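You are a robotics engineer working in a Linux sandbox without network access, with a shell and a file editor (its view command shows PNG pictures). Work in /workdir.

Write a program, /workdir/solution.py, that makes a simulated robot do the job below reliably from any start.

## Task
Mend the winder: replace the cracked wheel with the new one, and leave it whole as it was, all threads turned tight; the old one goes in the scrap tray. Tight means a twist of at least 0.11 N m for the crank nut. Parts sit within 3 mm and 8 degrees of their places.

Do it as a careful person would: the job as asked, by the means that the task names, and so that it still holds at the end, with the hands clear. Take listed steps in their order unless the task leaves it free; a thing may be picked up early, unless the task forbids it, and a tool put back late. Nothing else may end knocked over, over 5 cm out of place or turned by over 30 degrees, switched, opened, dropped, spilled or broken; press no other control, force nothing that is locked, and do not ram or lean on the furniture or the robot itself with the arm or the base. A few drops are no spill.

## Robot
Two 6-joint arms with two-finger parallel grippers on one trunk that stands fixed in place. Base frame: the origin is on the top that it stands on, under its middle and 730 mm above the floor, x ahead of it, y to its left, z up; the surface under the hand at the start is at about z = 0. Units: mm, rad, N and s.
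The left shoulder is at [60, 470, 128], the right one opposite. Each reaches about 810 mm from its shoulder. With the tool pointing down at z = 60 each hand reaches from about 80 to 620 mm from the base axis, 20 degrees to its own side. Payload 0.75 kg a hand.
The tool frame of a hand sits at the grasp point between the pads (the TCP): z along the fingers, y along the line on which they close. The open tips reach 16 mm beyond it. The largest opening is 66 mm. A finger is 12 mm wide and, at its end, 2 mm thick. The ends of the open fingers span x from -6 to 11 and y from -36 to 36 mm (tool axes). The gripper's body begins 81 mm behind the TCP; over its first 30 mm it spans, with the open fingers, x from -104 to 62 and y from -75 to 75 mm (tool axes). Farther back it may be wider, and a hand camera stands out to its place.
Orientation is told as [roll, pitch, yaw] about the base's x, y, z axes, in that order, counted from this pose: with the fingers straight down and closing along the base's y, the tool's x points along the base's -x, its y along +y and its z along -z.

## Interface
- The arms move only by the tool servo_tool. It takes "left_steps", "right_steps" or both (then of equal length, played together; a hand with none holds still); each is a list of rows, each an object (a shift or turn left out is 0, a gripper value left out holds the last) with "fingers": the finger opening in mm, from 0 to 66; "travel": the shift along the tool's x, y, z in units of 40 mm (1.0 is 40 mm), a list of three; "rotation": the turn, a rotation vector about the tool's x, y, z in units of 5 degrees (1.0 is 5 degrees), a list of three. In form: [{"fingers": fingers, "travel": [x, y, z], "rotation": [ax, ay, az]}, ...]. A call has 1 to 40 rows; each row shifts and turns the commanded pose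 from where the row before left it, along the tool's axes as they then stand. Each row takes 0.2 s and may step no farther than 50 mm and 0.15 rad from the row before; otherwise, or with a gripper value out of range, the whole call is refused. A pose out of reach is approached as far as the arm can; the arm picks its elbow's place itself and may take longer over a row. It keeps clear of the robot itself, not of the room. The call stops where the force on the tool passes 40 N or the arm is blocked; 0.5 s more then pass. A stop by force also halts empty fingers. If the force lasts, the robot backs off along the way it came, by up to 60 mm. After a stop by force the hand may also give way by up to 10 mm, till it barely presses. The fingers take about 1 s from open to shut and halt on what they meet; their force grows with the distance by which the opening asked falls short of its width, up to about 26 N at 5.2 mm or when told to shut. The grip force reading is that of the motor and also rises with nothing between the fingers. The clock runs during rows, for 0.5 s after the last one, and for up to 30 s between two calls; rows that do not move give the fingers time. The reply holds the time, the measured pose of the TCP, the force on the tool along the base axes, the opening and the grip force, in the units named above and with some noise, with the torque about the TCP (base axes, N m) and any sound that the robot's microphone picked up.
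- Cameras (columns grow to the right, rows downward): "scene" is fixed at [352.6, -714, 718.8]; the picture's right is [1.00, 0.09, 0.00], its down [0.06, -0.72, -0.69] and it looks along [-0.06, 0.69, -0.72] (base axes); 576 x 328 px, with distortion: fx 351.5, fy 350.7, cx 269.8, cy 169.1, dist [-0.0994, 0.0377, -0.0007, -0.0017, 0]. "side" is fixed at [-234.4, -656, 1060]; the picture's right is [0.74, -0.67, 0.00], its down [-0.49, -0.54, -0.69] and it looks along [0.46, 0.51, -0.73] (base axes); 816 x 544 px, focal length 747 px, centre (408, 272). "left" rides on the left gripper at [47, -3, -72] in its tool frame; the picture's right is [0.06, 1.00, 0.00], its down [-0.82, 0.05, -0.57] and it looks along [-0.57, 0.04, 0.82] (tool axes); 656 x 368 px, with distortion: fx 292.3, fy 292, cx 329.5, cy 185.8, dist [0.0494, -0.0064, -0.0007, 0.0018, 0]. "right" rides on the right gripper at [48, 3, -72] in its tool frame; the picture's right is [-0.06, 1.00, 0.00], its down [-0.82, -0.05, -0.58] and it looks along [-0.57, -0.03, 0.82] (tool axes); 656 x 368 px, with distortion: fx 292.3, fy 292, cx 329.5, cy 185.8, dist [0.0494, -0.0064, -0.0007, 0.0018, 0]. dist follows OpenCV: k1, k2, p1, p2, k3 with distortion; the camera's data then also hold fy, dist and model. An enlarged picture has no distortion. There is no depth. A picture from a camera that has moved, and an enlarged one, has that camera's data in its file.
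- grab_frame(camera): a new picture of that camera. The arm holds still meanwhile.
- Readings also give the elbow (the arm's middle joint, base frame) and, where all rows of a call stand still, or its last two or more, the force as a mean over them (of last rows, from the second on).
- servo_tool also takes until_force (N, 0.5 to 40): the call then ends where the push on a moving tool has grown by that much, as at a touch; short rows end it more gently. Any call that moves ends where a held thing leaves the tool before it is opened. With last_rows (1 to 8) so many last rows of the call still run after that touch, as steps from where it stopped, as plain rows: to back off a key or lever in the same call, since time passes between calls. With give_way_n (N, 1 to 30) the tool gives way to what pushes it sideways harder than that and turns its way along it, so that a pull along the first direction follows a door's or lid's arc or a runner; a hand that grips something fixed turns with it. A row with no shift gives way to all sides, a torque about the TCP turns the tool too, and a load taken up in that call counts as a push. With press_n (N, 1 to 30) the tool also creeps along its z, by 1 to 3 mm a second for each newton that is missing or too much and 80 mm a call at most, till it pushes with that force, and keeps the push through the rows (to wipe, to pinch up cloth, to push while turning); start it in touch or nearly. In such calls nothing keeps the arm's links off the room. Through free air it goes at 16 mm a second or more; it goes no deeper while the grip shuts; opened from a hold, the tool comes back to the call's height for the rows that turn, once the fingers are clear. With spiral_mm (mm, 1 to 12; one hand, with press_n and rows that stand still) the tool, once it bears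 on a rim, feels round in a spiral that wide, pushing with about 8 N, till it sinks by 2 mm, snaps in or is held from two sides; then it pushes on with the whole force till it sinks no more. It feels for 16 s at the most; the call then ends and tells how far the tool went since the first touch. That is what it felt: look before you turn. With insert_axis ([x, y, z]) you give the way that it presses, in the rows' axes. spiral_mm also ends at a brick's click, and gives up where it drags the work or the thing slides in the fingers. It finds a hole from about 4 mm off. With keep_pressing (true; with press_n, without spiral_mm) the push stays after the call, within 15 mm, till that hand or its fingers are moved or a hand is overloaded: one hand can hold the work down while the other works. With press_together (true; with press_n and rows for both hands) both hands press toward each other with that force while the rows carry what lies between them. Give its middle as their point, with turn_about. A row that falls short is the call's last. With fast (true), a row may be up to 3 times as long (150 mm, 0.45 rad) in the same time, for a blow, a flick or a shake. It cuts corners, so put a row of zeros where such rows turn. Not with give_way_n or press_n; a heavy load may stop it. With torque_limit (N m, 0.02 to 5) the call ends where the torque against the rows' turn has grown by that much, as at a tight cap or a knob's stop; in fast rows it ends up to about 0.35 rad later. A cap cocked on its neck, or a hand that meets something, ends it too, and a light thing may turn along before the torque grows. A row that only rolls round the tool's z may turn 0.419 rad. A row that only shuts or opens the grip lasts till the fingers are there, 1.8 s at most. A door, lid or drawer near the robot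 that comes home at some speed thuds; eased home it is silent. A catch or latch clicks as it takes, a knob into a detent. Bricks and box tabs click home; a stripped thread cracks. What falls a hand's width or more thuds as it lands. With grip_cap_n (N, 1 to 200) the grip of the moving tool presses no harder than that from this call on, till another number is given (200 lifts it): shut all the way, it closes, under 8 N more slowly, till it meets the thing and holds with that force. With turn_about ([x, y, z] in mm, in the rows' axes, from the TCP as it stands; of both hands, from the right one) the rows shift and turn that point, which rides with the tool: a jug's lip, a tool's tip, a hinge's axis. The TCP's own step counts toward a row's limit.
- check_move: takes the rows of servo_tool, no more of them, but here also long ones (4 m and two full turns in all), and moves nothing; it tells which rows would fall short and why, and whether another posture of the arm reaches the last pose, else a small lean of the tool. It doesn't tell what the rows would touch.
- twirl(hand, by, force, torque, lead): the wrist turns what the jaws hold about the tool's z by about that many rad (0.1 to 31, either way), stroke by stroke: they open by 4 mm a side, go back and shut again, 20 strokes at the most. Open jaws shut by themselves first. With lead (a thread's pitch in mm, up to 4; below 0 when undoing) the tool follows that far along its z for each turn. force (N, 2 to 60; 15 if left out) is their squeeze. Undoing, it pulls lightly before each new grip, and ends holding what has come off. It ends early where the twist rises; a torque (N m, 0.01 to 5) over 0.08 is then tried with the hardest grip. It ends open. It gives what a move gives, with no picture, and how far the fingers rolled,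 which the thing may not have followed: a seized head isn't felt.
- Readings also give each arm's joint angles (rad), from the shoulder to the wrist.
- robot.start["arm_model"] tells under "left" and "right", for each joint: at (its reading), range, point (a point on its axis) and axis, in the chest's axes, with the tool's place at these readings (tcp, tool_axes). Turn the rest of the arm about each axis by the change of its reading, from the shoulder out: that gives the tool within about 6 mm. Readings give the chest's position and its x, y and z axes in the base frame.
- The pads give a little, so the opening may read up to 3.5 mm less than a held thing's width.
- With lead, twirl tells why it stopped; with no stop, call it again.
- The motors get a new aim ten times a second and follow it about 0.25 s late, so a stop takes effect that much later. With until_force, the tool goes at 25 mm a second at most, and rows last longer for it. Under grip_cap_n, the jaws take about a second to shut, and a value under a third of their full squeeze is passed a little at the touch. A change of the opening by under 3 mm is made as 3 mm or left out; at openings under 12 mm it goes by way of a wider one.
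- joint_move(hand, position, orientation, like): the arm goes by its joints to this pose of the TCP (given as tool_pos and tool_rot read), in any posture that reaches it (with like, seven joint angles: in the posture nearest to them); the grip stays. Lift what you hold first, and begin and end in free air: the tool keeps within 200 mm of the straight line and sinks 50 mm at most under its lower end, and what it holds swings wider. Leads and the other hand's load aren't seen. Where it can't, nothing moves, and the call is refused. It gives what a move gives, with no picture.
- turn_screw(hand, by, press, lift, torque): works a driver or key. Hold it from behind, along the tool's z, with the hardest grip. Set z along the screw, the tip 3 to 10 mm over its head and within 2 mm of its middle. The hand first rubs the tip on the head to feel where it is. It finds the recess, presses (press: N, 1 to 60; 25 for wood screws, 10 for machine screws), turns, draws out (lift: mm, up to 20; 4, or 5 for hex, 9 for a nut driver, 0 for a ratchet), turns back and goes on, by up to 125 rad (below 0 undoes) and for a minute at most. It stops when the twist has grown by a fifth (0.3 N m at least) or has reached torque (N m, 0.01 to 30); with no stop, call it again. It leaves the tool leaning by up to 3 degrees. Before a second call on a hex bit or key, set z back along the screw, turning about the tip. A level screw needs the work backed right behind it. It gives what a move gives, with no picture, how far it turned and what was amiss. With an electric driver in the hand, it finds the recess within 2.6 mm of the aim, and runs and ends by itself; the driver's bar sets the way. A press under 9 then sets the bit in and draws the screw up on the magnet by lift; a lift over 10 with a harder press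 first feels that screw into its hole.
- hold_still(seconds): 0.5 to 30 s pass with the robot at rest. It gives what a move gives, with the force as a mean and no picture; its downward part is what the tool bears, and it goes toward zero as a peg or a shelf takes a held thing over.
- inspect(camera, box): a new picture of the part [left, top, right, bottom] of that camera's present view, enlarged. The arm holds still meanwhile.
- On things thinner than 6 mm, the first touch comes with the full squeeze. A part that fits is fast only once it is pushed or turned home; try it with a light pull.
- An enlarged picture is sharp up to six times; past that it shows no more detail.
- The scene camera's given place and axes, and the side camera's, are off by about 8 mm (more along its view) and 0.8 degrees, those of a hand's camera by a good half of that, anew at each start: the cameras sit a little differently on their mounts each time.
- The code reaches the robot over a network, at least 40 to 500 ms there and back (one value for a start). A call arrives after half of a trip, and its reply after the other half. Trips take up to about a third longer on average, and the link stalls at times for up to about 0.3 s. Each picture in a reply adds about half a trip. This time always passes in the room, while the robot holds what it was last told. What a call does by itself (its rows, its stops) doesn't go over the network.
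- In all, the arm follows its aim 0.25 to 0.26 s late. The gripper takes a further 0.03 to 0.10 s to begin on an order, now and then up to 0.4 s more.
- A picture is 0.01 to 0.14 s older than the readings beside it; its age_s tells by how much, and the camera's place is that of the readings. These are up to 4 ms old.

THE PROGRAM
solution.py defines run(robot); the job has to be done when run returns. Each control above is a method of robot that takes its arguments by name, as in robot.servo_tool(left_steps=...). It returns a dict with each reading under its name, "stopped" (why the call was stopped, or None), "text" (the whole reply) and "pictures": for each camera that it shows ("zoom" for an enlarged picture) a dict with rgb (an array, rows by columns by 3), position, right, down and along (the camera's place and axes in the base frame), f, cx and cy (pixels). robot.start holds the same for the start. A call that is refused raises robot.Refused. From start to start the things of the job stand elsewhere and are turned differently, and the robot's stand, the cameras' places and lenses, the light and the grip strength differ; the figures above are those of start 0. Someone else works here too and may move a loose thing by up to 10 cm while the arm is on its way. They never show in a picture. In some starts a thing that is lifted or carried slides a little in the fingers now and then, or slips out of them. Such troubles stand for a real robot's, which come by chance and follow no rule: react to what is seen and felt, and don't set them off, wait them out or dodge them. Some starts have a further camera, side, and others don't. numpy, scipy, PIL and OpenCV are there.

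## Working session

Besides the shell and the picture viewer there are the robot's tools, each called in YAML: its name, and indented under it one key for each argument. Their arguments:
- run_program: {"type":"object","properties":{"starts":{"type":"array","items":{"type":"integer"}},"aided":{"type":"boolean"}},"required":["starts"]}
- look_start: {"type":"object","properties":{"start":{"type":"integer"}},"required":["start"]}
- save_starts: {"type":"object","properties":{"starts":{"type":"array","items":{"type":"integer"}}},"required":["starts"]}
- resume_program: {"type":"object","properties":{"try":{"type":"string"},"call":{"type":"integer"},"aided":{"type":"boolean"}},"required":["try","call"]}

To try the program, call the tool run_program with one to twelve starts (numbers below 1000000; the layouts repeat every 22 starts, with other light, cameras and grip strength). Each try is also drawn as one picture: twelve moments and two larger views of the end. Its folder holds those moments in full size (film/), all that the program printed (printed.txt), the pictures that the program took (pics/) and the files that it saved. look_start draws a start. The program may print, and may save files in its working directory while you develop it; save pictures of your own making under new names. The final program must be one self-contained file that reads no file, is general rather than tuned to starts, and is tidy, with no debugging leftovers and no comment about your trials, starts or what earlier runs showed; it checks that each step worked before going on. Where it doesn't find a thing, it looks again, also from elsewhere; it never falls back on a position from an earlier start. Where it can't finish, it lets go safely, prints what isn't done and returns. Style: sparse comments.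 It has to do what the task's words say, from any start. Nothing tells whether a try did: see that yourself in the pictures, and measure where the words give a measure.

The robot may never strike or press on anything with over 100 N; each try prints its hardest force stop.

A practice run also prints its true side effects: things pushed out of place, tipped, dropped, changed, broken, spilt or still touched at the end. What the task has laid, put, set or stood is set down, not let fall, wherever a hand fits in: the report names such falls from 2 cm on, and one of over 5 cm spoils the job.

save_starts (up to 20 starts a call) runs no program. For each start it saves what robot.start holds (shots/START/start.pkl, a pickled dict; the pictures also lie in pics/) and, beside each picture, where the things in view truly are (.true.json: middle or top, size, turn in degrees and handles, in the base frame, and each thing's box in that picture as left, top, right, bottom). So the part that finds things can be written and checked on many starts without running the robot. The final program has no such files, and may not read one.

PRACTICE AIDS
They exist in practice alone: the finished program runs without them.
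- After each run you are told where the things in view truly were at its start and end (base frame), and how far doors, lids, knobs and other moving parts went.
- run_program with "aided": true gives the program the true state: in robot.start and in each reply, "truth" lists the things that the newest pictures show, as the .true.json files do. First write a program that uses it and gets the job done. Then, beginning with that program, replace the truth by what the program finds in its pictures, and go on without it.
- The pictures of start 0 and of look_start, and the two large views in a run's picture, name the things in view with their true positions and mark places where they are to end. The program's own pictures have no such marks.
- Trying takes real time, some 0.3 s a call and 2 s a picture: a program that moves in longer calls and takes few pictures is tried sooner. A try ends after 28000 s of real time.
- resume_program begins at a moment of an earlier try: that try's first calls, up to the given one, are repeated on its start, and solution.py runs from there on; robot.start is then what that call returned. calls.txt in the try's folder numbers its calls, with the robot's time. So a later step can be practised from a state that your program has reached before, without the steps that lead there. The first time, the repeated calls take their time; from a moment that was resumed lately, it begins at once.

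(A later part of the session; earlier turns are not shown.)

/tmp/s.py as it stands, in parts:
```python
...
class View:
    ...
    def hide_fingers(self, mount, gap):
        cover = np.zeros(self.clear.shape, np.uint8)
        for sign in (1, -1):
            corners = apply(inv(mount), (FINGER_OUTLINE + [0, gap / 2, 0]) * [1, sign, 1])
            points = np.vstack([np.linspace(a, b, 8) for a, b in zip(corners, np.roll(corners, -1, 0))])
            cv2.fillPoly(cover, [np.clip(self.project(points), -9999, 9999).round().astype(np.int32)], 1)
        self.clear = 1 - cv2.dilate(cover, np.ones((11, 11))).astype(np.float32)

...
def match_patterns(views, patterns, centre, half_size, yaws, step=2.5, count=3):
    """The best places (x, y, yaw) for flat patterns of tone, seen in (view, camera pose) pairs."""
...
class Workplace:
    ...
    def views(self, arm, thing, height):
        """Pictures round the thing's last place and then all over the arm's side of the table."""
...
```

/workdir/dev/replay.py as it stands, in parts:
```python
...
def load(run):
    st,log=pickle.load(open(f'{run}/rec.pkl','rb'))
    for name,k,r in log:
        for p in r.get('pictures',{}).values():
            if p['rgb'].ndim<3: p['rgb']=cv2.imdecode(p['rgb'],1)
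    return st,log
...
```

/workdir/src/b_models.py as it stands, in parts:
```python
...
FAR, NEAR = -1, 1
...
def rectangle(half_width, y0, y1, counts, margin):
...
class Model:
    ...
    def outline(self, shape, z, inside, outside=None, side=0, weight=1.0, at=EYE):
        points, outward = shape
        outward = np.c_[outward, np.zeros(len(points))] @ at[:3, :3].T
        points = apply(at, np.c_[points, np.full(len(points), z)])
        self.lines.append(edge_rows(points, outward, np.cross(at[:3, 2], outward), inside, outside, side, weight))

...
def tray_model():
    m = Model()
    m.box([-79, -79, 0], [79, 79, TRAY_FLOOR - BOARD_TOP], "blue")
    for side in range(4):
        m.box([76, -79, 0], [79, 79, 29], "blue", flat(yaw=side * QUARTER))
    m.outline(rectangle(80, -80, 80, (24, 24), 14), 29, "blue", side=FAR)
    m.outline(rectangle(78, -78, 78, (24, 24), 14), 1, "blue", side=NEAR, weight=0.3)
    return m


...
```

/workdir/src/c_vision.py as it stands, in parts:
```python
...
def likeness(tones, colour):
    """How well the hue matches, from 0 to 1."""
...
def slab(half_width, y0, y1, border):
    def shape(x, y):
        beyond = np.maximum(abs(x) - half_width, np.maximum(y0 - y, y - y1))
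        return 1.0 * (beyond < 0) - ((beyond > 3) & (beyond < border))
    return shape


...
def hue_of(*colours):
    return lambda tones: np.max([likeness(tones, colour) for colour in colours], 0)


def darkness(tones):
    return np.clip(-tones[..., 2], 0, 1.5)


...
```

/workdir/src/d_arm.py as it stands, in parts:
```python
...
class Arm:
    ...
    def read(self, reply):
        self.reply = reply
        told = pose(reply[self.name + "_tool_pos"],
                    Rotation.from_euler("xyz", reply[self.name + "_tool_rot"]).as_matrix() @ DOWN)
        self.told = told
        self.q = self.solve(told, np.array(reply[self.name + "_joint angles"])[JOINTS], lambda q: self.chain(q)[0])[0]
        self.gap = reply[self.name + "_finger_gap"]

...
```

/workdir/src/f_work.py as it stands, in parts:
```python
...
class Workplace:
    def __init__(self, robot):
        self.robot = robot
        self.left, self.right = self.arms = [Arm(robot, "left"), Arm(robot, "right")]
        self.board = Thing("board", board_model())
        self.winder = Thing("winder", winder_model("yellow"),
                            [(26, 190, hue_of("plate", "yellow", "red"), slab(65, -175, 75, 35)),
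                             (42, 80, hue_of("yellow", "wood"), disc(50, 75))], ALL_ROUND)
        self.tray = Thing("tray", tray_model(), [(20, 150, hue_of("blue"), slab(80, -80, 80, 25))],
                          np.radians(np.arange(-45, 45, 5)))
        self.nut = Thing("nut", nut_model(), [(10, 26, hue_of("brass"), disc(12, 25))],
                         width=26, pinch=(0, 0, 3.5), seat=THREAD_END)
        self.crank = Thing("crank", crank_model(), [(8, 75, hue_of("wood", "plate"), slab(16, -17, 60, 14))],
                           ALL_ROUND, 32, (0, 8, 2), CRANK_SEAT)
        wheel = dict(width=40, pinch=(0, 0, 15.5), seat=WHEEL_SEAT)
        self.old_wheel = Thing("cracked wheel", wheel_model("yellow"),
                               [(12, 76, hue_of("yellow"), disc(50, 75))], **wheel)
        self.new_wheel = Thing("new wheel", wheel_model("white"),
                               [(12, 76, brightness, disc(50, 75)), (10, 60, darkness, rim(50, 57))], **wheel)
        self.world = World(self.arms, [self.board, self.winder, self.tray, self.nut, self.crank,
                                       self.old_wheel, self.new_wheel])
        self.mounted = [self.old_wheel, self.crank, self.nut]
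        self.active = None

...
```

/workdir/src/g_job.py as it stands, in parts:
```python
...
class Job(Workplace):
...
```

```bash
cd /workdir; python3 - <<'E'
def edit(p,pairs):
    s=open(p).read()
    for a,b in pairs:
        assert s.count(a)==1,(p,s.count(a),a); s=s.replace(a,b)
    open(p,'w').write(s)
edit('src/c_vision.py',[('''def darkness(tones):''','''def blueness(tones):
    return likeness(tones, "blue") - hue_of("board", "plate", "white")(tones)


def darkness(tones):''')])
edit('src/b_models.py',[('''    m.outline(rectangle(80, -80, 80, (24, 24), 14), 29, "blue", side=FAR)
    m.outline(rectangle(78, -78, 78, (24, 24), 14), 1, "blue", side=NEAR, weight=0.3)
''','')])
edit('src/f_work.py',[('[(20, 150, hue_of("blue"), slab(80, -80, 80, 25))]','[(34, 150, blueness, slab(80, -80, 80, 20))]')])
E
cat dev/t12.py | head -40; cat dev/cur.py
```

```text
import sys,pickle; sys.path.insert(0,'/workdir/dev')
from replay import *
import glob
exec(''.join(open(f).read() for f in sorted(glob.glob('/workdir/src/*.py'))))
w=open('/workdir/dev/wrap.py').read(); exec(w[w.index('def overlay'):w.index('def report')]); exec(w[w.index('def p6'):w.index('_fit=')])
np.set_printoptions(precision=2,suppress=True,linewidth=200)
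say=print
def mk(n,ax):
    class R: start=pickle.load(open(f'/workdir/shots/{n}/start.pkl','rb'))
    j=Job(R); j.winder.pose=flat(*ax); j.tray.pose=flat(ax[0],ax[1]-300,8); j.new_wheel.pose=flat(ax[0]-55,ax[1]+180,8); j.dress()
    j.nut_arm=min(j.arms,key=lambda arm: arm.stretch(j.over_axle(90,0))); return j
if __name__=='__main__':
  import time
  for ax in ((372,-10),(272,-10),(322,-10),(322,40),(310,40),(322,90),(372,90),(372,140)):
    j=mk(0,ax); out=[]
    def sd(arm,place): 
        t=arm.held; arm.held=None; t.pose=j.world.resting(t,*place[:2,3],heading(place)); out.append(f'{t.name}: {p6(place)} -> z {t.pose[2,3]:.1f} tilt {np.degrees(tilt(t.pose)):.1f}')
    j.set_down=sd; t0=time.time()
    def at(arm,T): arm.q=arm.solve(T,arm.path([T],50)[-1],arm.tool)[0]
    a=j.nut_arm; at(a,j.nut_grip(a,j.on_winder(z=90),2.5)); j.carry(a,j.nut,pose((0,0,20),DOWN)); j.put_aside(a)
    a=j.left; ln=j.lean_at_axle(j.crank); h=j.crank.hold(QUARTER,ln); at(a,j.on_winder(z=92)@h); j.carry(a,j.crank,inv(h)); j.put_aside(a)
    a=j.nut_arm; w=j.old_wheel; j.winder.model,w.pose=winder_model(),j.on_winder(z=30)
    H=[w.hold(*h) for h in grid(ANY_TURN,LEANS)]
    h=j.best_hold(a,w,H,QUARTER if a is j.left else 0); out.append('wheel hold '+p6(h)+f' strain {a.strain(j.on_winder(z=92)@h):.0f} room {j.world.room(apply(w.pose@h,hand_points(56)[16:]),w).min():.0f}')
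    if a is j.left:
        at(a,j.on_winder(z=92)@h); j.carry(a,w,inv(h)); j.hand_over(); h=j.best_hold(j.right,w,H,0); out.append('right hold '+p6(w.pose@h))
    print(ax,j.nut_arm.name,'lean',ln,j.lean_at_axle(j.new_wheel),round(time.time()-t0,1)); print('   '+'\n   '.join(out))
"""current vision code as globals, with overlay()"""
import sys; sys.path.insert(0,'/workdir/dev')
from replay import *
exec(''.join(open('/workdir/src/'+f).read() for f in ('a_geo.py','b_models.py','c_vision.py')))
w=open('/workdir/dev/wrap.py').read(); exec(w[w.index('def overlay'):w.index('def report')]); exec(w[w.index('def p6'):w.index('_fit=')])
np.set_printoptions(precision=2,suppress=True,linewidth=200)
def sheet(ims,cols=3,w=500,out='/workdir/pics/a.png'):
    ims=[cv2.resize(i,(w,int(i.shape[0]*w/i.shape[1])),interpolation=cv2.INTER_AREA) for i in ims]
    h=max(i.shape[0] for i in ims); ims=[np.pad(i,((0,h-i.shape[0]),(0,0),(0,0))) for i in ims]
    while len(ims)%cols: ims.append(ims[0]*0)
    cv2.imwrite(out,np.vstack([np.hstack(ims[i:i+cols]) for i in range(0,len(ims),cols)]))
def shots_of(run):
    f=f'/tmp/shots_{os.path.basename(run)}.pkl'
    if not os.path.exists(f):
        g,S=replay(run)
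        pickle.dump({n:dict(s,view=s['view'].__dict__) for n,s in S.items()},open(f,'wb'))
    S=pickle.load(open(f,'rb'))
    for s in S.values():
        v=View.__new__(View); v.__dict__=s['view']; s['view']=v
    return S
```

```bash
cd /workdir; cat > dev/t19.py <<'E'
exec(open('/workdir/dev/t12.py').read().split("if __name__")[0])
import json
from cur import shots_of
E=[]
for n in range(0,40):
    class R: start=pickle.load(open(f'/workdir/shots/{n}/start.pkl','rb'))
    j=Job(R)
    tr=json.load(open(glob.glob(f'/workdir/shots/{n}/pics/*scene*.true.json')[0]))
    if n==0: print(tr)
    T={t['name']:t for t in (tr if isinstance(tr,list) else tr['things'])}
    scene=View(R.start['pictures']['scene']); views=[(scene,scene.told)]
    for arm in j.arms: arm.lens.hide_fingers(arm.mount,arm.gap); views.append((arm.lens,arm.lens.told))
    s,x,y,yaw=match_patterns(views,j.tray.patterns,(340,50),450,j.tray.yaws,5,1)[0]
    s2,x2,y2,yaw2=match_patterns(views,j.winder.patterns,(340,50),250,j.winder.yaws,5,1)[0]
    t=T['scrap tray']; p=np.array(t.get('middle',t.get('top')))[:2]
    E.append([x-p[0],y-p[1],np.degrees(yaw),x2-p[0],y2-p[1]-300,s]); 
print(np.array(E))
E
python3 dev/t19.py 2>&1 | cut -c1-600; ls runs/
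```

```text
{'time_s': 0.0, 'things': [{'name': 'new wheel', 'centre': [375.0, 227.0, 27.0], 'size': [110.0, 110.0, 38.0], 'yaw': 173.0, 'tilt': 0, 'foot_top_z': [8.0, 46.0], 'box': [283, 100, 316, 123]}, {'name': 'crank', 'centre': [372.0, 12.0, 84.0], 'size': [77.0, 32.0, 52.0], 'yaw': 90.0, 'tilt': 3, 'foot_top_z': [56.0, 112.0], 'box': [290, 123, 303, 155]}, {'name': 'crank nut', 'centre': [372.0, -10.0, 76.0], 'size': [26.0, 26.0, 14.0], 'yaw': -90.0, 'tilt': 0, 'foot_top_z': [69.0, 83.0], 'box': [292, 142, 301, 150]}, {'name': 'cracked wheel', 'centre': [372.0, -10.0, 49.0], 'size': [110.0, 110.0, 3
Traceback (most recent call last):
  File "/workdir/dev/t19.py", line 15, in <module>
    t=T['scrap tray']; p=np.array(t.get('middle',t.get('top')))[:2]
                         ~~~~~~~~~~~~~~~~~~~~~~~~~~~~~~~~~~~~~~^^^^
IndexError: too many indices for array: array is 0-dimensional, but 1 were indexed
003_start0
004_start0
005_start4
005_start5
005_start6
006_start4
007_start4
008_start4
009_start4
010_start4
011_start4
012_start4
013_start4
014_start4
015_start4
016_start4
017_start4
018_start4
019_start0
020_start0
021_start0
022_start0
023_start0
024_start0
```

```bash
cd /workdir && wc -l src/*.py && cat build.sh && cat src/a_geo.py src/b_models.py
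```

```text
   88 src/a_geo.py
  191 src/b_models.py
  272 src/c_vision.py
  278 src/d_arm.py
  110 src/e_world.py
  287 src/f_work.py
  387 src/g_job.py
 1613 total
#!/bin/bash
# build.sh [final | resumed-script]
cd /workdir
if [ "$1" = final ]; then cat src/[a-g]_*.py | grep -v '# dev$' > solution.py
elif [ -n "$1" ]; then cat src/[a-g]_*.py dev/wrap.py dev/state.py $1 > solution.py
else cat src/[a-g]_*.py dev/wrap.py > solution.py; fi
python3 -m py_compile solution.py && wc -l solution.py
"""Replace the cracked wheel of the ball winder.

Every part is located by laying a 3-D model on the edges in a hand camera's picture.
Looks at the winder also calibrate the arms. Units: mm and rad; a pose is a 4 x 4 matrix.
"""
from collections import Counter
from dataclasses import dataclass

import cv2
import numpy as np
from scipy.optimize import linprog
from scipy.spatial.transform import Rotation


class Trouble(Exception):
    """A step did not work."""


# ---------------------------------------------------------------- geometry

EYE = np.eye(4)
DOWN = np.diag([-1.0, 1.0, -1.0])
QUARTER = np.pi / 2


def turn(vector):
    return cv2.Rodrigues(np.asarray(vector, float))[0]


def axis_angle(R):
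    return Rotation.from_matrix(R).as_rotvec()


def pose(p=(0, 0, 0), R=EYE[:3, :3]):
    T = np.eye(4)
    T[:3, :3], T[:3, 3] = R, p
    return T


def flat(x=0, y=0, z=0, yaw=0):
    return pose((x, y, z), turn([0, 0, yaw]))


def inv(T):
    return pose(-T[:3, :3].T @ T[:3, 3], T[:3, :3].T)


def apply(T, points):
    return np.asarray(points, float) @ T[:3, :3].T + T[:3, 3]


def twist(d):
    return pose(d[:3], turn(d[3:]))


def between(A, B):
    D = inv(A) @ B
    return np.r_[D[:3, 3], axis_angle(D[:3, :3])]


def raised(T, height):
    return flat(z=height) @ T


def heading(T):
    return np.arctan2(T[1, 0] - T[0, 1], T[0, 0] + T[1, 1])


def tilt(T):
    return np.arccos(np.clip(abs(T[2, 2]), 0, 1))


def wrap(angle, period=2 * np.pi):
    return (angle + period / 2) % period - period / 2


def spread(xy, z, tip, yaw):
    return np.diag(np.square([xy, xy, z, tip, tip, yaw]))


def grid(*lines):
    return np.stack(np.meshgrid(*lines), -1).reshape(-1, len(lines))


def unit(v):
    return v / (np.linalg.norm(v, axis=-1, keepdims=True) + 1e-12)


# ---------------------------------------------------------------- models of the things

# A tone is log(R/G), log(B/G) and the log of the brightness relative to the table.
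PALETTE = {
    "table": (0, 0, 0), "board": (-0.4, 0, -0.8), "plate": (0.4, -0.3, -0.7),
    "red": (0.9, -0.08, -0.8), "yellow": (0.14, -0.48, -0.2), "wood": (0.18, -0.33, -0.15),
    "brass": (0.25, -0.95, -0.4), "dark": (0, 0, -1.3), "white": (0, 0, 0.1),
    "drum": (0.04, -0.08, -0.2), "blue": (-0.35, 0.35, -0.8),
}
COLOUR = {name: i for i, name in enumerate(PALETTE)}
TONES = np.array(list(PALETTE.values()), np.float32)
FAR, NEAR = -1, 1
BOARD_TOP, TRAY_FLOOR = 8, 12
WHEEL_SEAT, CRANK_SEAT, BOSS_TOP, NUT_SEAT, THREAD_END, STUD_TOP = 30, 58, 68, 69, 75, 80


def ring(radius, count, x=0, y=0):
    angle = (np.arange(count) + 0.5) * 2 * np.pi / count
    outward = np.c_[np.cos(angle), np.sin(angle)]
    return outward * radius + [x, y], outward


def rectangle(half_width, y0, y1, counts, margin):
    corners = np.array([[-half_width, y0], [half_width, y0], [half_width, y1], [-half_width, y1]], float)
    points, outward = [], []
    for i in range(4):
        a, b = corners[i], corners[(i + 1) % 4]
        t = unit(b - a)
        points.append(np.linspace(a + margin * t, b - margin * t, counts[i % 2]))
        outward.append(np.tile([t[1], -t[0]], (counts[i % 2], 1)))
    return np.vstack(points), np.vstack(outward)


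def edge_rows(points, outward, tangent, inside, outside=None, side=0, weight=1.0):
    rows = np.zeros((len(points), 13))
    rows[:, :3], rows[:, 3:6], rows[:, 6:9] = points, outward, tangent
    rows[:, 9:] = COLOUR[inside], COLOUR.get(outside, -1), side, weight
    return rows


class Model:
    """Solids that tell what hides what, and the edges that are sought in pictures."""

    def __init__(self):
        self.solids, self.lines, self.rods = [], [], []

    def box(self, low, high, colour, at=EYE, is_round=False):
        low, high = np.array(low, float), np.array(high, float)
        self.solids.append((at @ pose((low + high) / 2), (high - low) / 2, is_round, COLOUR[colour]))

    def cylinder(self, radius, z0, z1, colour, at=EYE):
        self.box([-radius, -radius, z0], [radius, radius, z1], colour, at, True)

    def outline(self, shape, z, inside, outside=None, side=0, weight=1.0, at=EYE):
        points, outward = shape
        outward = np.c_[outward, np.zeros(len(points))] @ at[:3, :3].T
        points = apply(at, np.c_[points, np.full(len(points), z)])
        self.lines.append(edge_rows(points, outward, np.cross(at[:3, 2], outward), inside, outside, side, weight))

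    def rod(self, r0, r1, z0, z1, colour, count, at=EYE):
        self.rods.append((r0, r1, z0, z1, colour, count, at))

    def corners(self):
        return np.vstack([apply(at, grid([-1, 1], [-1, 1], [-1, 1]) * half) for at, half, _, _ in self.solids])

    def distance(self, points):
        gaps = []
        for at, half, is_round, _ in self.solids:
            p = np.abs(apply(inv(at), points))
            if is_round:
                p = np.c_[np.hypot(p[:, 0], p[:, 1]), np.zeros(len(p)), p[:, 2]]
            gaps.append(np.linalg.norm(np.maximum(p - half, 0), axis=1))
        return np.min(gaps, 0)

    def edges(self, eye):
        rows = list(self.lines)
        for r0, r1, z0, z1, colour, count, at in self.rods:
            x, y, z = apply(inv(at), eye)
            cosine = (r0 + (r1 - r0) * (z - z0) / (z1 - z0)) / (np.hypot(x, y) + 1e-9)
            for sign in (1, -1):
                angle = np.arctan2(y, x) + sign * np.arccos(np.clip(cosine, -1, 1))
                out = np.array([np.cos(angle), np.sin(angle), 0])
                a, b = apply(at, [out * r0 + [0, 0, z0], out * r1 + [0, 0, z1]])
                rows.append(edge_rows(np.linspace(a, b, count), at[:3, :3] @ out, unit(b - a), colour,
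                                      weight=float(abs(cosine) < 0.7)))
        return np.vstack(rows)


def board_model():
    m = Model()
    m.box([-110, -440, 0], [110, 340, 8], "board")
    return m


def winder_model(wheel=None):
    """The origin is on the table under the axle; the spindle stands toward -y."""
    m = Model()
    m.box([-65, -175, 12], [65, 75, 25], "plate")
    plate = rectangle(65, -175, 75, (26, 50), 4)
    m.outline(plate, 25, "plate", side=FAR)
    m.outline(plate, 13.8, "plate", side=NEAR, weight=0.3)
    for x in (-53.1, 53.1):
        for y in (-163, 63.1):
            m.outline(ring(3.85, 12, x, y), 27.2, "white", "plate")
    drum = pose((0, -91.6, 0))
    m.cylinder(36, 26, 44.4, "drum", drum)
    m.cylinder(15, 44, 76, "drum", drum)
    m.outline(ring(36, 60), 44.4, "drum", side=FAR, at=drum)
    spindle = pose((0, -101.9, 81.2), turn([0.52, 0, 0]))
    m.cylinder(41.8, -3, 1, "red", spindle)
    m.cylinder(19, 0, 89, "red", spindle)
    m.outline(ring(41.8, 60), -1, "red", at=spindle)
    m.rod(20.7, 17.05, 11, 84, "red", 14, spindle)
    m.cylinder(3.5, 26, STUD_TOP, "drum")
    m.cylinder(5, 26, 150, "drum", pose((38, -157, 0)))
    if wheel:
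        wheel_model(wheel, m, flat(z=WHEEL_SEAT))
    else:
        m.cylinder(16, 26, WHEEL_SEAT, "white")
        m.outline(ring(16, 48), WHEEL_SEAT, "white", "plate", side=FAR)
        m.outline(ring(16, 48), WHEEL_SEAT, "white", "plate", side=NEAR, weight=0.3)
        m.outline(ring(2.1, 16), STUD_TOP, "white", "plate")
    return m


def wheel_model(colour, m=None, at=EYE):
    m = m or Model()
    m.cylinder(55, 0.5, 10.5, "dark", at)
    m.cylinder(51.1, 0, 12, colour, at)
    m.cylinder(20, 12, 28, colour, at)
    m.box([-9, -9, 28], [9, 9, 38], colour, at)
    m.outline(ring(51.1, 96), 12, colour, "dark", at=at)
    m.outline(ring(55, 64), 10.2, "dark", side=FAR, weight=0.3, at=at)
    if at is EYE:
        m.outline(ring(4.2, 24), 38, colour, colour)
    return m


def crank_model():
    """The origin is under the middle of the square hole; the handle stands toward +y."""
    m = Model()
    for x0, y0, x1, y1 in ((-16, -17, 16, -9.5), (-16, 9.5, 16, 60), (-16, -10, -9.5, 10), (9.5, -10, 16, 10)):
        m.box([x0, y0, 0], [x1, y1, 10], "wood")
    points, outward = rectangle(9.5, -9.5, 9.5, (10, 10), 1.5)
    for shape in (rectangle(16, -17, 60, (14, 30), 2), (points, -outward)):
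        m.outline(shape, 9.7, "wood", side=FAR)
        m.outline(shape, 0.3, "wood", side=NEAR)
    handle = pose((0, 49.5, 0))
    m.cylinder(8.6, 10, 52, "plate", handle)
    m.rod(8.6, 8.6, 18, 42, "plate", 10, handle)
    return m


def nut_model():
    m = Model()
    m.cylinder(12.3, 0, 14, "brass")
    m.outline(ring(12.05, 64), 14, "brass", "brass")
    m.outline(ring(4.0, 32), 14, "brass", "brass")
    return m


def tray_model():
    m = Model()
    m.box([-79, -79, 0], [79, 79, TRAY_FLOOR - BOARD_TOP], "blue")
    for side in range(4):
        m.box([76, -79, 0], [79, 79, 29], "blue", flat(yaw=side * QUARTER))
    return m


def finger_model(gap):
    m = Model()
    for sign in (1, -1):
        for a, b, outward, count in (((6.5, 0, 16), (-0.2, 0, 16), (0, -1, 0), 10),
                                     ((8.47, 2.28, 14.2), (13.85, 15.29, -14), (1, 0, 0), 20),
                                     ((-2.32, 0.15, 14.2), (-12.38, 2.89, -14), (0, -1, 0), 20)):
            a, b = (np.add([a, b], [0, gap / 2, 0])) * [1, sign, 1]
            m.lines.append(edge_rows(np.linspace(a, b, count), np.multiply(outward, [1, sign, 1]),
                                     unit(b - a), "dark", "table"))
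    return m


FINGER_OUTLINE = np.array([(8.1, 0, 16), (8.1, 1.5, 16), (14.8, 17.6, -19), (15.5, 110, -19),
                           (-40, 110, -60), (-29, 7, -60), (-1.7, 0, 16)])


def hand_points(gap):
    finger = np.array([(-2, 1, 15), (7, 1, 15), (-8, 2, 0), (11, 9, 0), (-14, 3, -19), (15, 18, -19),
                       (-28, 8, -55), (20, 35, -55)]) + [0, gap / 2, 0]
    return np.vstack([finger, finger * [1, -1, 1], grid(np.linspace(-104, 62, 9), np.linspace(-75, 75, 8), [-81, -111])])
```

```bash
cd /workdir && cat src/c_vision.py
```

```text
# ---------------------------------------------------------------- vision

def tone(rgb):
    level = np.log(rgb + 8)
    return np.stack([level[..., 0] - level[..., 1], level[..., 2] - level[..., 1], level.mean(-1)], -1)


class View:
    def __init__(self, picture):
        self.rgb = cv2.GaussianBlur(picture["rgb"].astype(np.float32), (0, 0), 0.7)
        self.size = np.array(self.rgb.shape[1::-1])
        axes = np.array([picture["right"], picture["down"], picture["along"]]).T
        self.told = pose(picture["position"], Rotation.from_matrix(axes).as_matrix())
        self.focal = np.array([picture["f"], picture.get("fy", picture["f"])])
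        self.centre = np.array([picture["cx"], picture["cy"]]) - 0.5
        self.dist = np.array(picture.get("dist", np.zeros(5)), float)
        self.clear = np.ones(self.rgb.shape[:2], np.float32)
        self.tones = tone(cv2.GaussianBlur(self.rgb, (0, 0), 0.8))
        self.tones[..., 2] -= np.percentile(self.tones[..., 2], 92)

    def project(self, points):
        n = points[..., :2] / np.maximum(points[..., 2:], 1e-3)
        if self.dist.any():
            k1, k2, p1, p2 = self.dist[:4]
            x, y = n[..., 0], n[..., 1]
            r = np.minimum(x * x + y * y, 3)
            gain = 1 + k1 * r + k2 * r * r
            n = np.stack([x * gain + 2 * p1 * x * y + p2 * (r + 2 * x * x),
                          y * gain + p1 * (r + 2 * y * y) + 2 * p2 * x * y], -1)
        return n * self.focal + self.centre

    def rays(self, pixels):
        rays = np.c_[(pixels - self.centre) / self.focal, np.ones(len(pixels))]
        for _ in range(5 if self.dist.any() else 0):
            rays[:, :2] += (pixels - self.project(rays)) / self.focal
        return rays

    def hide_fingers(self, mount, gap):
        cover = np.zeros(self.clear.shape, np.uint8)
        for sign in (1, -1):
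            corners = apply(inv(mount), (FINGER_OUTLINE + [0, gap / 2, 0]) * [1, sign, 1])
            points = np.vstack([np.linspace(a, b, 8) for a, b in zip(corners, np.roll(corners, -1, 0))])
            cv2.fillPoly(cover, [np.clip(self.project(points), -9999, 9999).round().astype(np.int32)], 1)
        self.clear = 1 - cv2.dilate(cover, np.ones((11, 11))).astype(np.float32)

    def from_above(self, at, half_size, step):
        """The tones on the x-y plane of `at` (camera frame), and where that plane is seen."""
        line = np.arange(-round(half_size / step), round(half_size / step) + 1) * step
        points = apply(at, np.stack([*np.meshgrid(line, line), np.zeros((len(line),) * 2)], -1))
        pixels = np.clip(self.project(points), -99, 9999)
        return sample(self.tones, pixels), sample(self.clear, pixels) * (points[..., 2] > 10), line


def sample(image, pixels):
    pixels = pixels.astype(np.float32)
    return cv2.remap(image, pixels[..., 0], pixels[..., 1], cv2.INTER_LINEAR)


def likeness(tones, colour):
    """How well the hue matches, from 0 to 1."""
    hue = np.array(PALETTE[colour][:2], np.float32)
    size = np.linalg.norm(hue)
    if size < 0.1:
        return np.exp(-np.square(tones[..., :2] / 0.16).sum(-1) / 2)
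    along = tones[..., :2] @ hue / size
    across = tones[..., 0] * hue[1] / size - tones[..., 1] * hue[0] / size
    return np.clip(along / size * 3 - 1, 0, 1) * np.exp(-np.square(across / (0.06 + 0.16 * size)) / 2)


def cast(scene, rays):
    """Depth and colour of what each ray meets; a scene is a list of (model, pose in the camera)."""
    depth, colour = np.full(len(rays), np.inf), np.full(len(rays), COLOUR["table"])
    for model, T in scene:
        for at, half, is_round, paint in model.solids:
            M = inv(T @ at)
            eye, d = M[:3, 3], rays @ M[:3, :3].T
            d[np.abs(d) < 1e-9] = 1e-9
            a, b = (-half - eye) / d, (half - eye) / d
            enter, leave = np.minimum(a, b).max(1), np.maximum(a, b).min(1)
            if is_round:
                A, B = np.square(d[:, :2]).sum(1), d[:, :2] @ eye[:2]
                root = np.sqrt(np.maximum(B * B - A * (eye[:2] @ eye[:2] - half[0] ** 2), 0))
                enter, leave = np.maximum(enter, (-B - root) / A), np.minimum(leave, (root - B) / A)
            hit = (enter < leave) & (enter > 0) & (enter < depth)
            depth[hit], colour[hit] = enter[hit], paint
    return depth, colour


def surface(scene, points):
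    """The height of what lies uppermost at each (x, y); here the scene's poses are in the base frame."""
    far = 1e6
    to_eye = inv(pose((0, 0, far), DOWN))
    rays = apply(to_eye, np.c_[points, np.zeros(len(points))]) / far
    return np.maximum(far - cast([(model, to_eye @ T) for model, T in scene], rays)[0], 0)


def visible_edges(view, model, T, others):
    rows = model.edges(inv(T)[:3, 3])
    points, outward = apply(T, rows[:, :3]), rows[:, 3:6] @ T[:3, :3].T
    pixels = view.project(points)
    tangent = unit(view.project(points + 0.1 * rows[:, 6:9] @ T[:3, :3].T) - pixels)
    normal = tangent[:, ::-1] * [1, -1]
    normal *= np.sign(((view.project(points + 0.1 * outward) - pixels) * normal).sum(1))[:, None]
    keep = (points[:, 2] > 20) & (pixels > 5).all(1) & (pixels < view.size - 6).all(1)
    keep &= (rows[:, 11] * (outward * points).sum(1) <= 0) & (rows[:, 12] > 0)
    pixels = np.clip(pixels, 0, view.size)
    keep &= sample(view.clear, pixels[None])[0] > 0.5
    scene = [(model, T), *others]
    probe = max(3, 1.0 * view.focal[0] / np.median(points[:, 2]))
    inner_depth, _ = cast(scene, view.rays(pixels - probe * normal))
    outer_depth, behind = cast(scene, view.rays(pixels + probe * normal))
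    keep &= np.minimum(inner_depth, outer_depth) > points[:, 2] * (1 - 4 * probe / view.focal[0]) - 3
    step = TONES[np.where(rows[:, 10] < 0, behind, rows[:, 10]).astype(int)] - TONES[rows[:, 9].astype(int)]
    contrast = step * [1, 1, 0.12]
    strength = (contrast * step).sum(1)
    shiny = rows[:, 9] == rows[:, 10]
    keep &= shiny | (strength > 0.015)
    return rows[keep], pixels[keep], normal[keep], contrast[keep] / (strength[keep, None] + 1e-9)


def seek_edges(view, pixels, normal, contrast, reach):
    """How far along each normal the expected step in tone (any step, if none is given) lies."""
    offsets = np.arange(-reach - 3, reach + 3.01, 0.5)
    line = pixels[:, None] + offsets[None, :, None] * normal[:, None]
    sideways = (normal[:, ::-1] * [1, -1])[:, None]
    profile = sum(sample(view.rgb, line + k * sideways) for k in (-1.2, 0, 1.2)) / 3
    tones = tone(profile)
    step = (tones[:, 9:-3] + tones[:, 10:-2] - tones[:, 2:-10] - tones[:, 3:-9]) / 2
    rise = np.where(contrast.any(1, keepdims=True), (step * contrast[:, None]).sum(-1),
                    np.linalg.norm(step * [2.5, 2.5, 2], axis=-1))
    offsets = offsets[6:-6]
    peak = np.zeros(rise.shape, bool)
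    peak[:, 1:-1] = (rise[:, 1:-1] >= rise[:, :-2]) & (rise[:, 1:-1] >= rise[:, 2:])
    score = peak * np.minimum(rise, 1) * (1 - 0.5 * (offsets / reach) ** 2)
    i, j = np.arange(len(pixels)), score.argmax(1)
    ramp = profile[i[:, None], j[:, None] + np.arange(13)]
    first = ramp[:, :2].mean(1, keepdims=True)
    change = ramp[:, -2:].mean(1, keepdims=True) - first
    part = np.clip(((ramp - first) * change).sum(-1) / (np.square(change).sum(-1) + 1e-6), 0, 1)
    return offsets[j] + np.clip((0.5 - part).sum(1) / 2, -1.5, 1.5), (score[i, j] > 0) & (rise[i, j] > 0.25)


@dataclass
class Fit:
    pose: np.ndarray
    cov: np.ndarray
    count: int = 0
    share: float = 0.0


def fit_edges(view, model, expected, cov, others=(), start=None, reach=5):
    """The model's pose in the camera that best suits both its edges and what was expected."""
    T = expected if start is None else start
    reach = max(reach * view.focal[0] / np.linalg.norm(T[:3, 3]), 8)
    prior = np.linalg.inv(cov)
    nudges = [(twist(axis * h), h) for axis, h in zip(np.eye(6), [1e-2] * 3 + [1e-4] * 3)]
    for span in [r for r in (40, 28, 20, 12, 8, 5) if r <= reach] + [3.5, 3]:
        rows, pixels, normal, contrast = visible_edges(view, model, T, others)
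        if len(rows) < 12:
            return Fit(expected, cov)
        offset, found = seek_edges(view, pixels, normal, contrast, span)
        goal = pixels + offset[:, None] * normal

        def misses(at):
            return ((goal - view.project(apply(at, rows[:, :3]))) * normal).sum(1)

        for i in range(4):
            miss = misses(T)
            slope = np.stack([(miss - misses(T @ nudge)) / h for nudge, h in nudges], 1)
            scale = max(span / (2 + i), 0.8)
            weight = found * rows[:, 12] / (1 + (miss / scale) ** 2) ** 2 / (1.5 * scale) ** 2
            information = slope.T @ (slope * weight[:, None]) + prior
            T = T @ twist(np.linalg.solve(information, slope.T @ (weight * miss) - prior @ between(expected, T)))
    good = found & (np.abs(miss) < 1.3 + view.focal[0] / 1500)
    return Fit(T, np.linalg.inv(information), int(good.sum()), float(np.average(good, weights=rows[:, 12])))


def best_fit(view, model, expected, cov, others, reach, starts=()):
    """Fit from the expected pose; unless that is plainly right, from other starts as well."""
    fits = []
    for start in [*starts, expected] + [expected @ flat(*xy) for xy in ring(0.8 * reach, 5)[0]]:
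        fits.append(fit_edges(view, model, expected, cov, others, start, reach))
        if fits[-1].share > 0.85:
            break
    return max(fits, key=lambda fit: fit.count * fit.share)


def match_patterns(views, patterns, centre, half_size, yaws, step=2.5, count=3):
    """The best places (x, y, yaw) for flat patterns of tone, seen in (view, camera pose) pairs."""
    scores = 0
    for view, camera in views:
        for height, size, feature, shape in patterns:
            tones, seen, line = view.from_above(inv(camera) @ flat(*centre, height), half_size + size, step)
            image = (feature(tones) * seen).astype(np.float32)
            n = round(size / step)
            x, y = np.meshgrid(*[np.arange(-n, n + 1) * step] * 2)
            layers = []
            for yaw in yaws:
                kernel = shape(x * np.cos(yaw) + y * np.sin(yaw), y * np.cos(yaw) - x * np.sin(yaw)).astype(np.float32)
                kernel /= np.where(kernel < 0, max(-kernel[kernel < 0].sum(), 1), kernel[kernel > 0].sum())
                layers.append(cv2.filter2D(image, -1, kernel))
            middle, m = len(line) // 2, int(half_size / step)
            scores = scores + np.array(layers)[:, middle - m:middle + m + 1, middle - m:middle + m + 1]
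    line = np.arange(-m, m + 1) * step
    places = []
    for _ in range(count):
        k, i, j = np.unravel_index(scores.argmax(), scores.shape)
        places.append((scores[k, i, j], centre[0] + line[j], centre[1] + line[i], yaws[k]))
        scores[:, max(i - 8, 0):i + 9, max(j - 8, 0):j + 9] = -9
    return places


def disc(inner, outer, gap=3):
    return lambda x, y: 1.0 * (np.hypot(x, y) < inner) - (abs(np.hypot(x, y) - (inner + gap + outer) / 2)
                                                         < (outer - inner - gap) / 2)


def slab(half_width, y0, y1, border):
    def shape(x, y):
        beyond = np.maximum(abs(x) - half_width, np.maximum(y0 - y, y - y1))
        return 1.0 * (beyond < 0) - ((beyond > 3) & (beyond < border))
    return shape


def rim(inner, outer):
    return lambda x, y: 1.0 * (abs(np.hypot(x, y) - (inner + outer) / 2) < (outer - inner) / 2) - (
        abs(np.hypot(x, y) - inner + 8) < 5)


def hue_of(*colours):
    return lambda tones: np.max([likeness(tones, colour) for colour in colours], 0)


def blueness(tones):
    return likeness(tones, "blue") - hue_of("board", "plate", "white")(tones)


def darkness(tones):
    return np.clip(-tones[..., 2], 0, 1.5)


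def brightness(tones):
    return likeness(tones, "white") * np.clip(1 + tones[..., 2], 0, 1)


def zoom_box(lens, points, margin=14):
    pixels = lens.project(points)
    low, high = pixels.min(0) - margin, pixels.max(0) + margin
    half = np.maximum((high - low) / 2, [90, 50])
    half = np.minimum(np.maximum(half, half[::-1] * [1.2, 0.56]), lens.size / 2)
    middle = np.clip((low + high) / 2, half, lens.size - half)
    return np.r_[middle - half, middle + half].round()


def boss_yaw(view, wheel):
    """How far the square boss is turned in the wheel's frame (camera pose), and how clear that is."""
    step = 0.15
    tones, seen, line = view.from_above(wheel @ flat(z=37.7), 14, step)
    image = cv2.GaussianBlur(tones[..., 2], (0, 0), 1.2)
    gx, gy = cv2.Scharr(image, -1, 1, 0) * seen, cv2.Scharr(image, -1, 0, 1) * seen
    yaws = np.radians(np.arange(0, 360))
    out = np.c_[np.cos(yaws), np.sin(yaws)]
    sides = []
    for half in np.arange(8, 10.1, 0.25):
        points = half * out[:, None] + np.linspace(-7, 7, 29)[None, :, None] * (out[:, ::-1] * [-1, 1])[:, None]
        pixels = (points - line[0]) / step
        sides.append(np.abs(np.median(sample(gx, pixels) * out[:, :1] + sample(gy, pixels) * out[:, 1:], 1)))
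    score = np.sqrt(np.max(sides, 0)).reshape(4, 90).sum(0)
    score = score + np.roll(score, 1) + np.roll(score, -1)
    return wrap(yaws[score.argmax()], np.pi / 2), score.max() / (np.median(score) + 1e-9)
```

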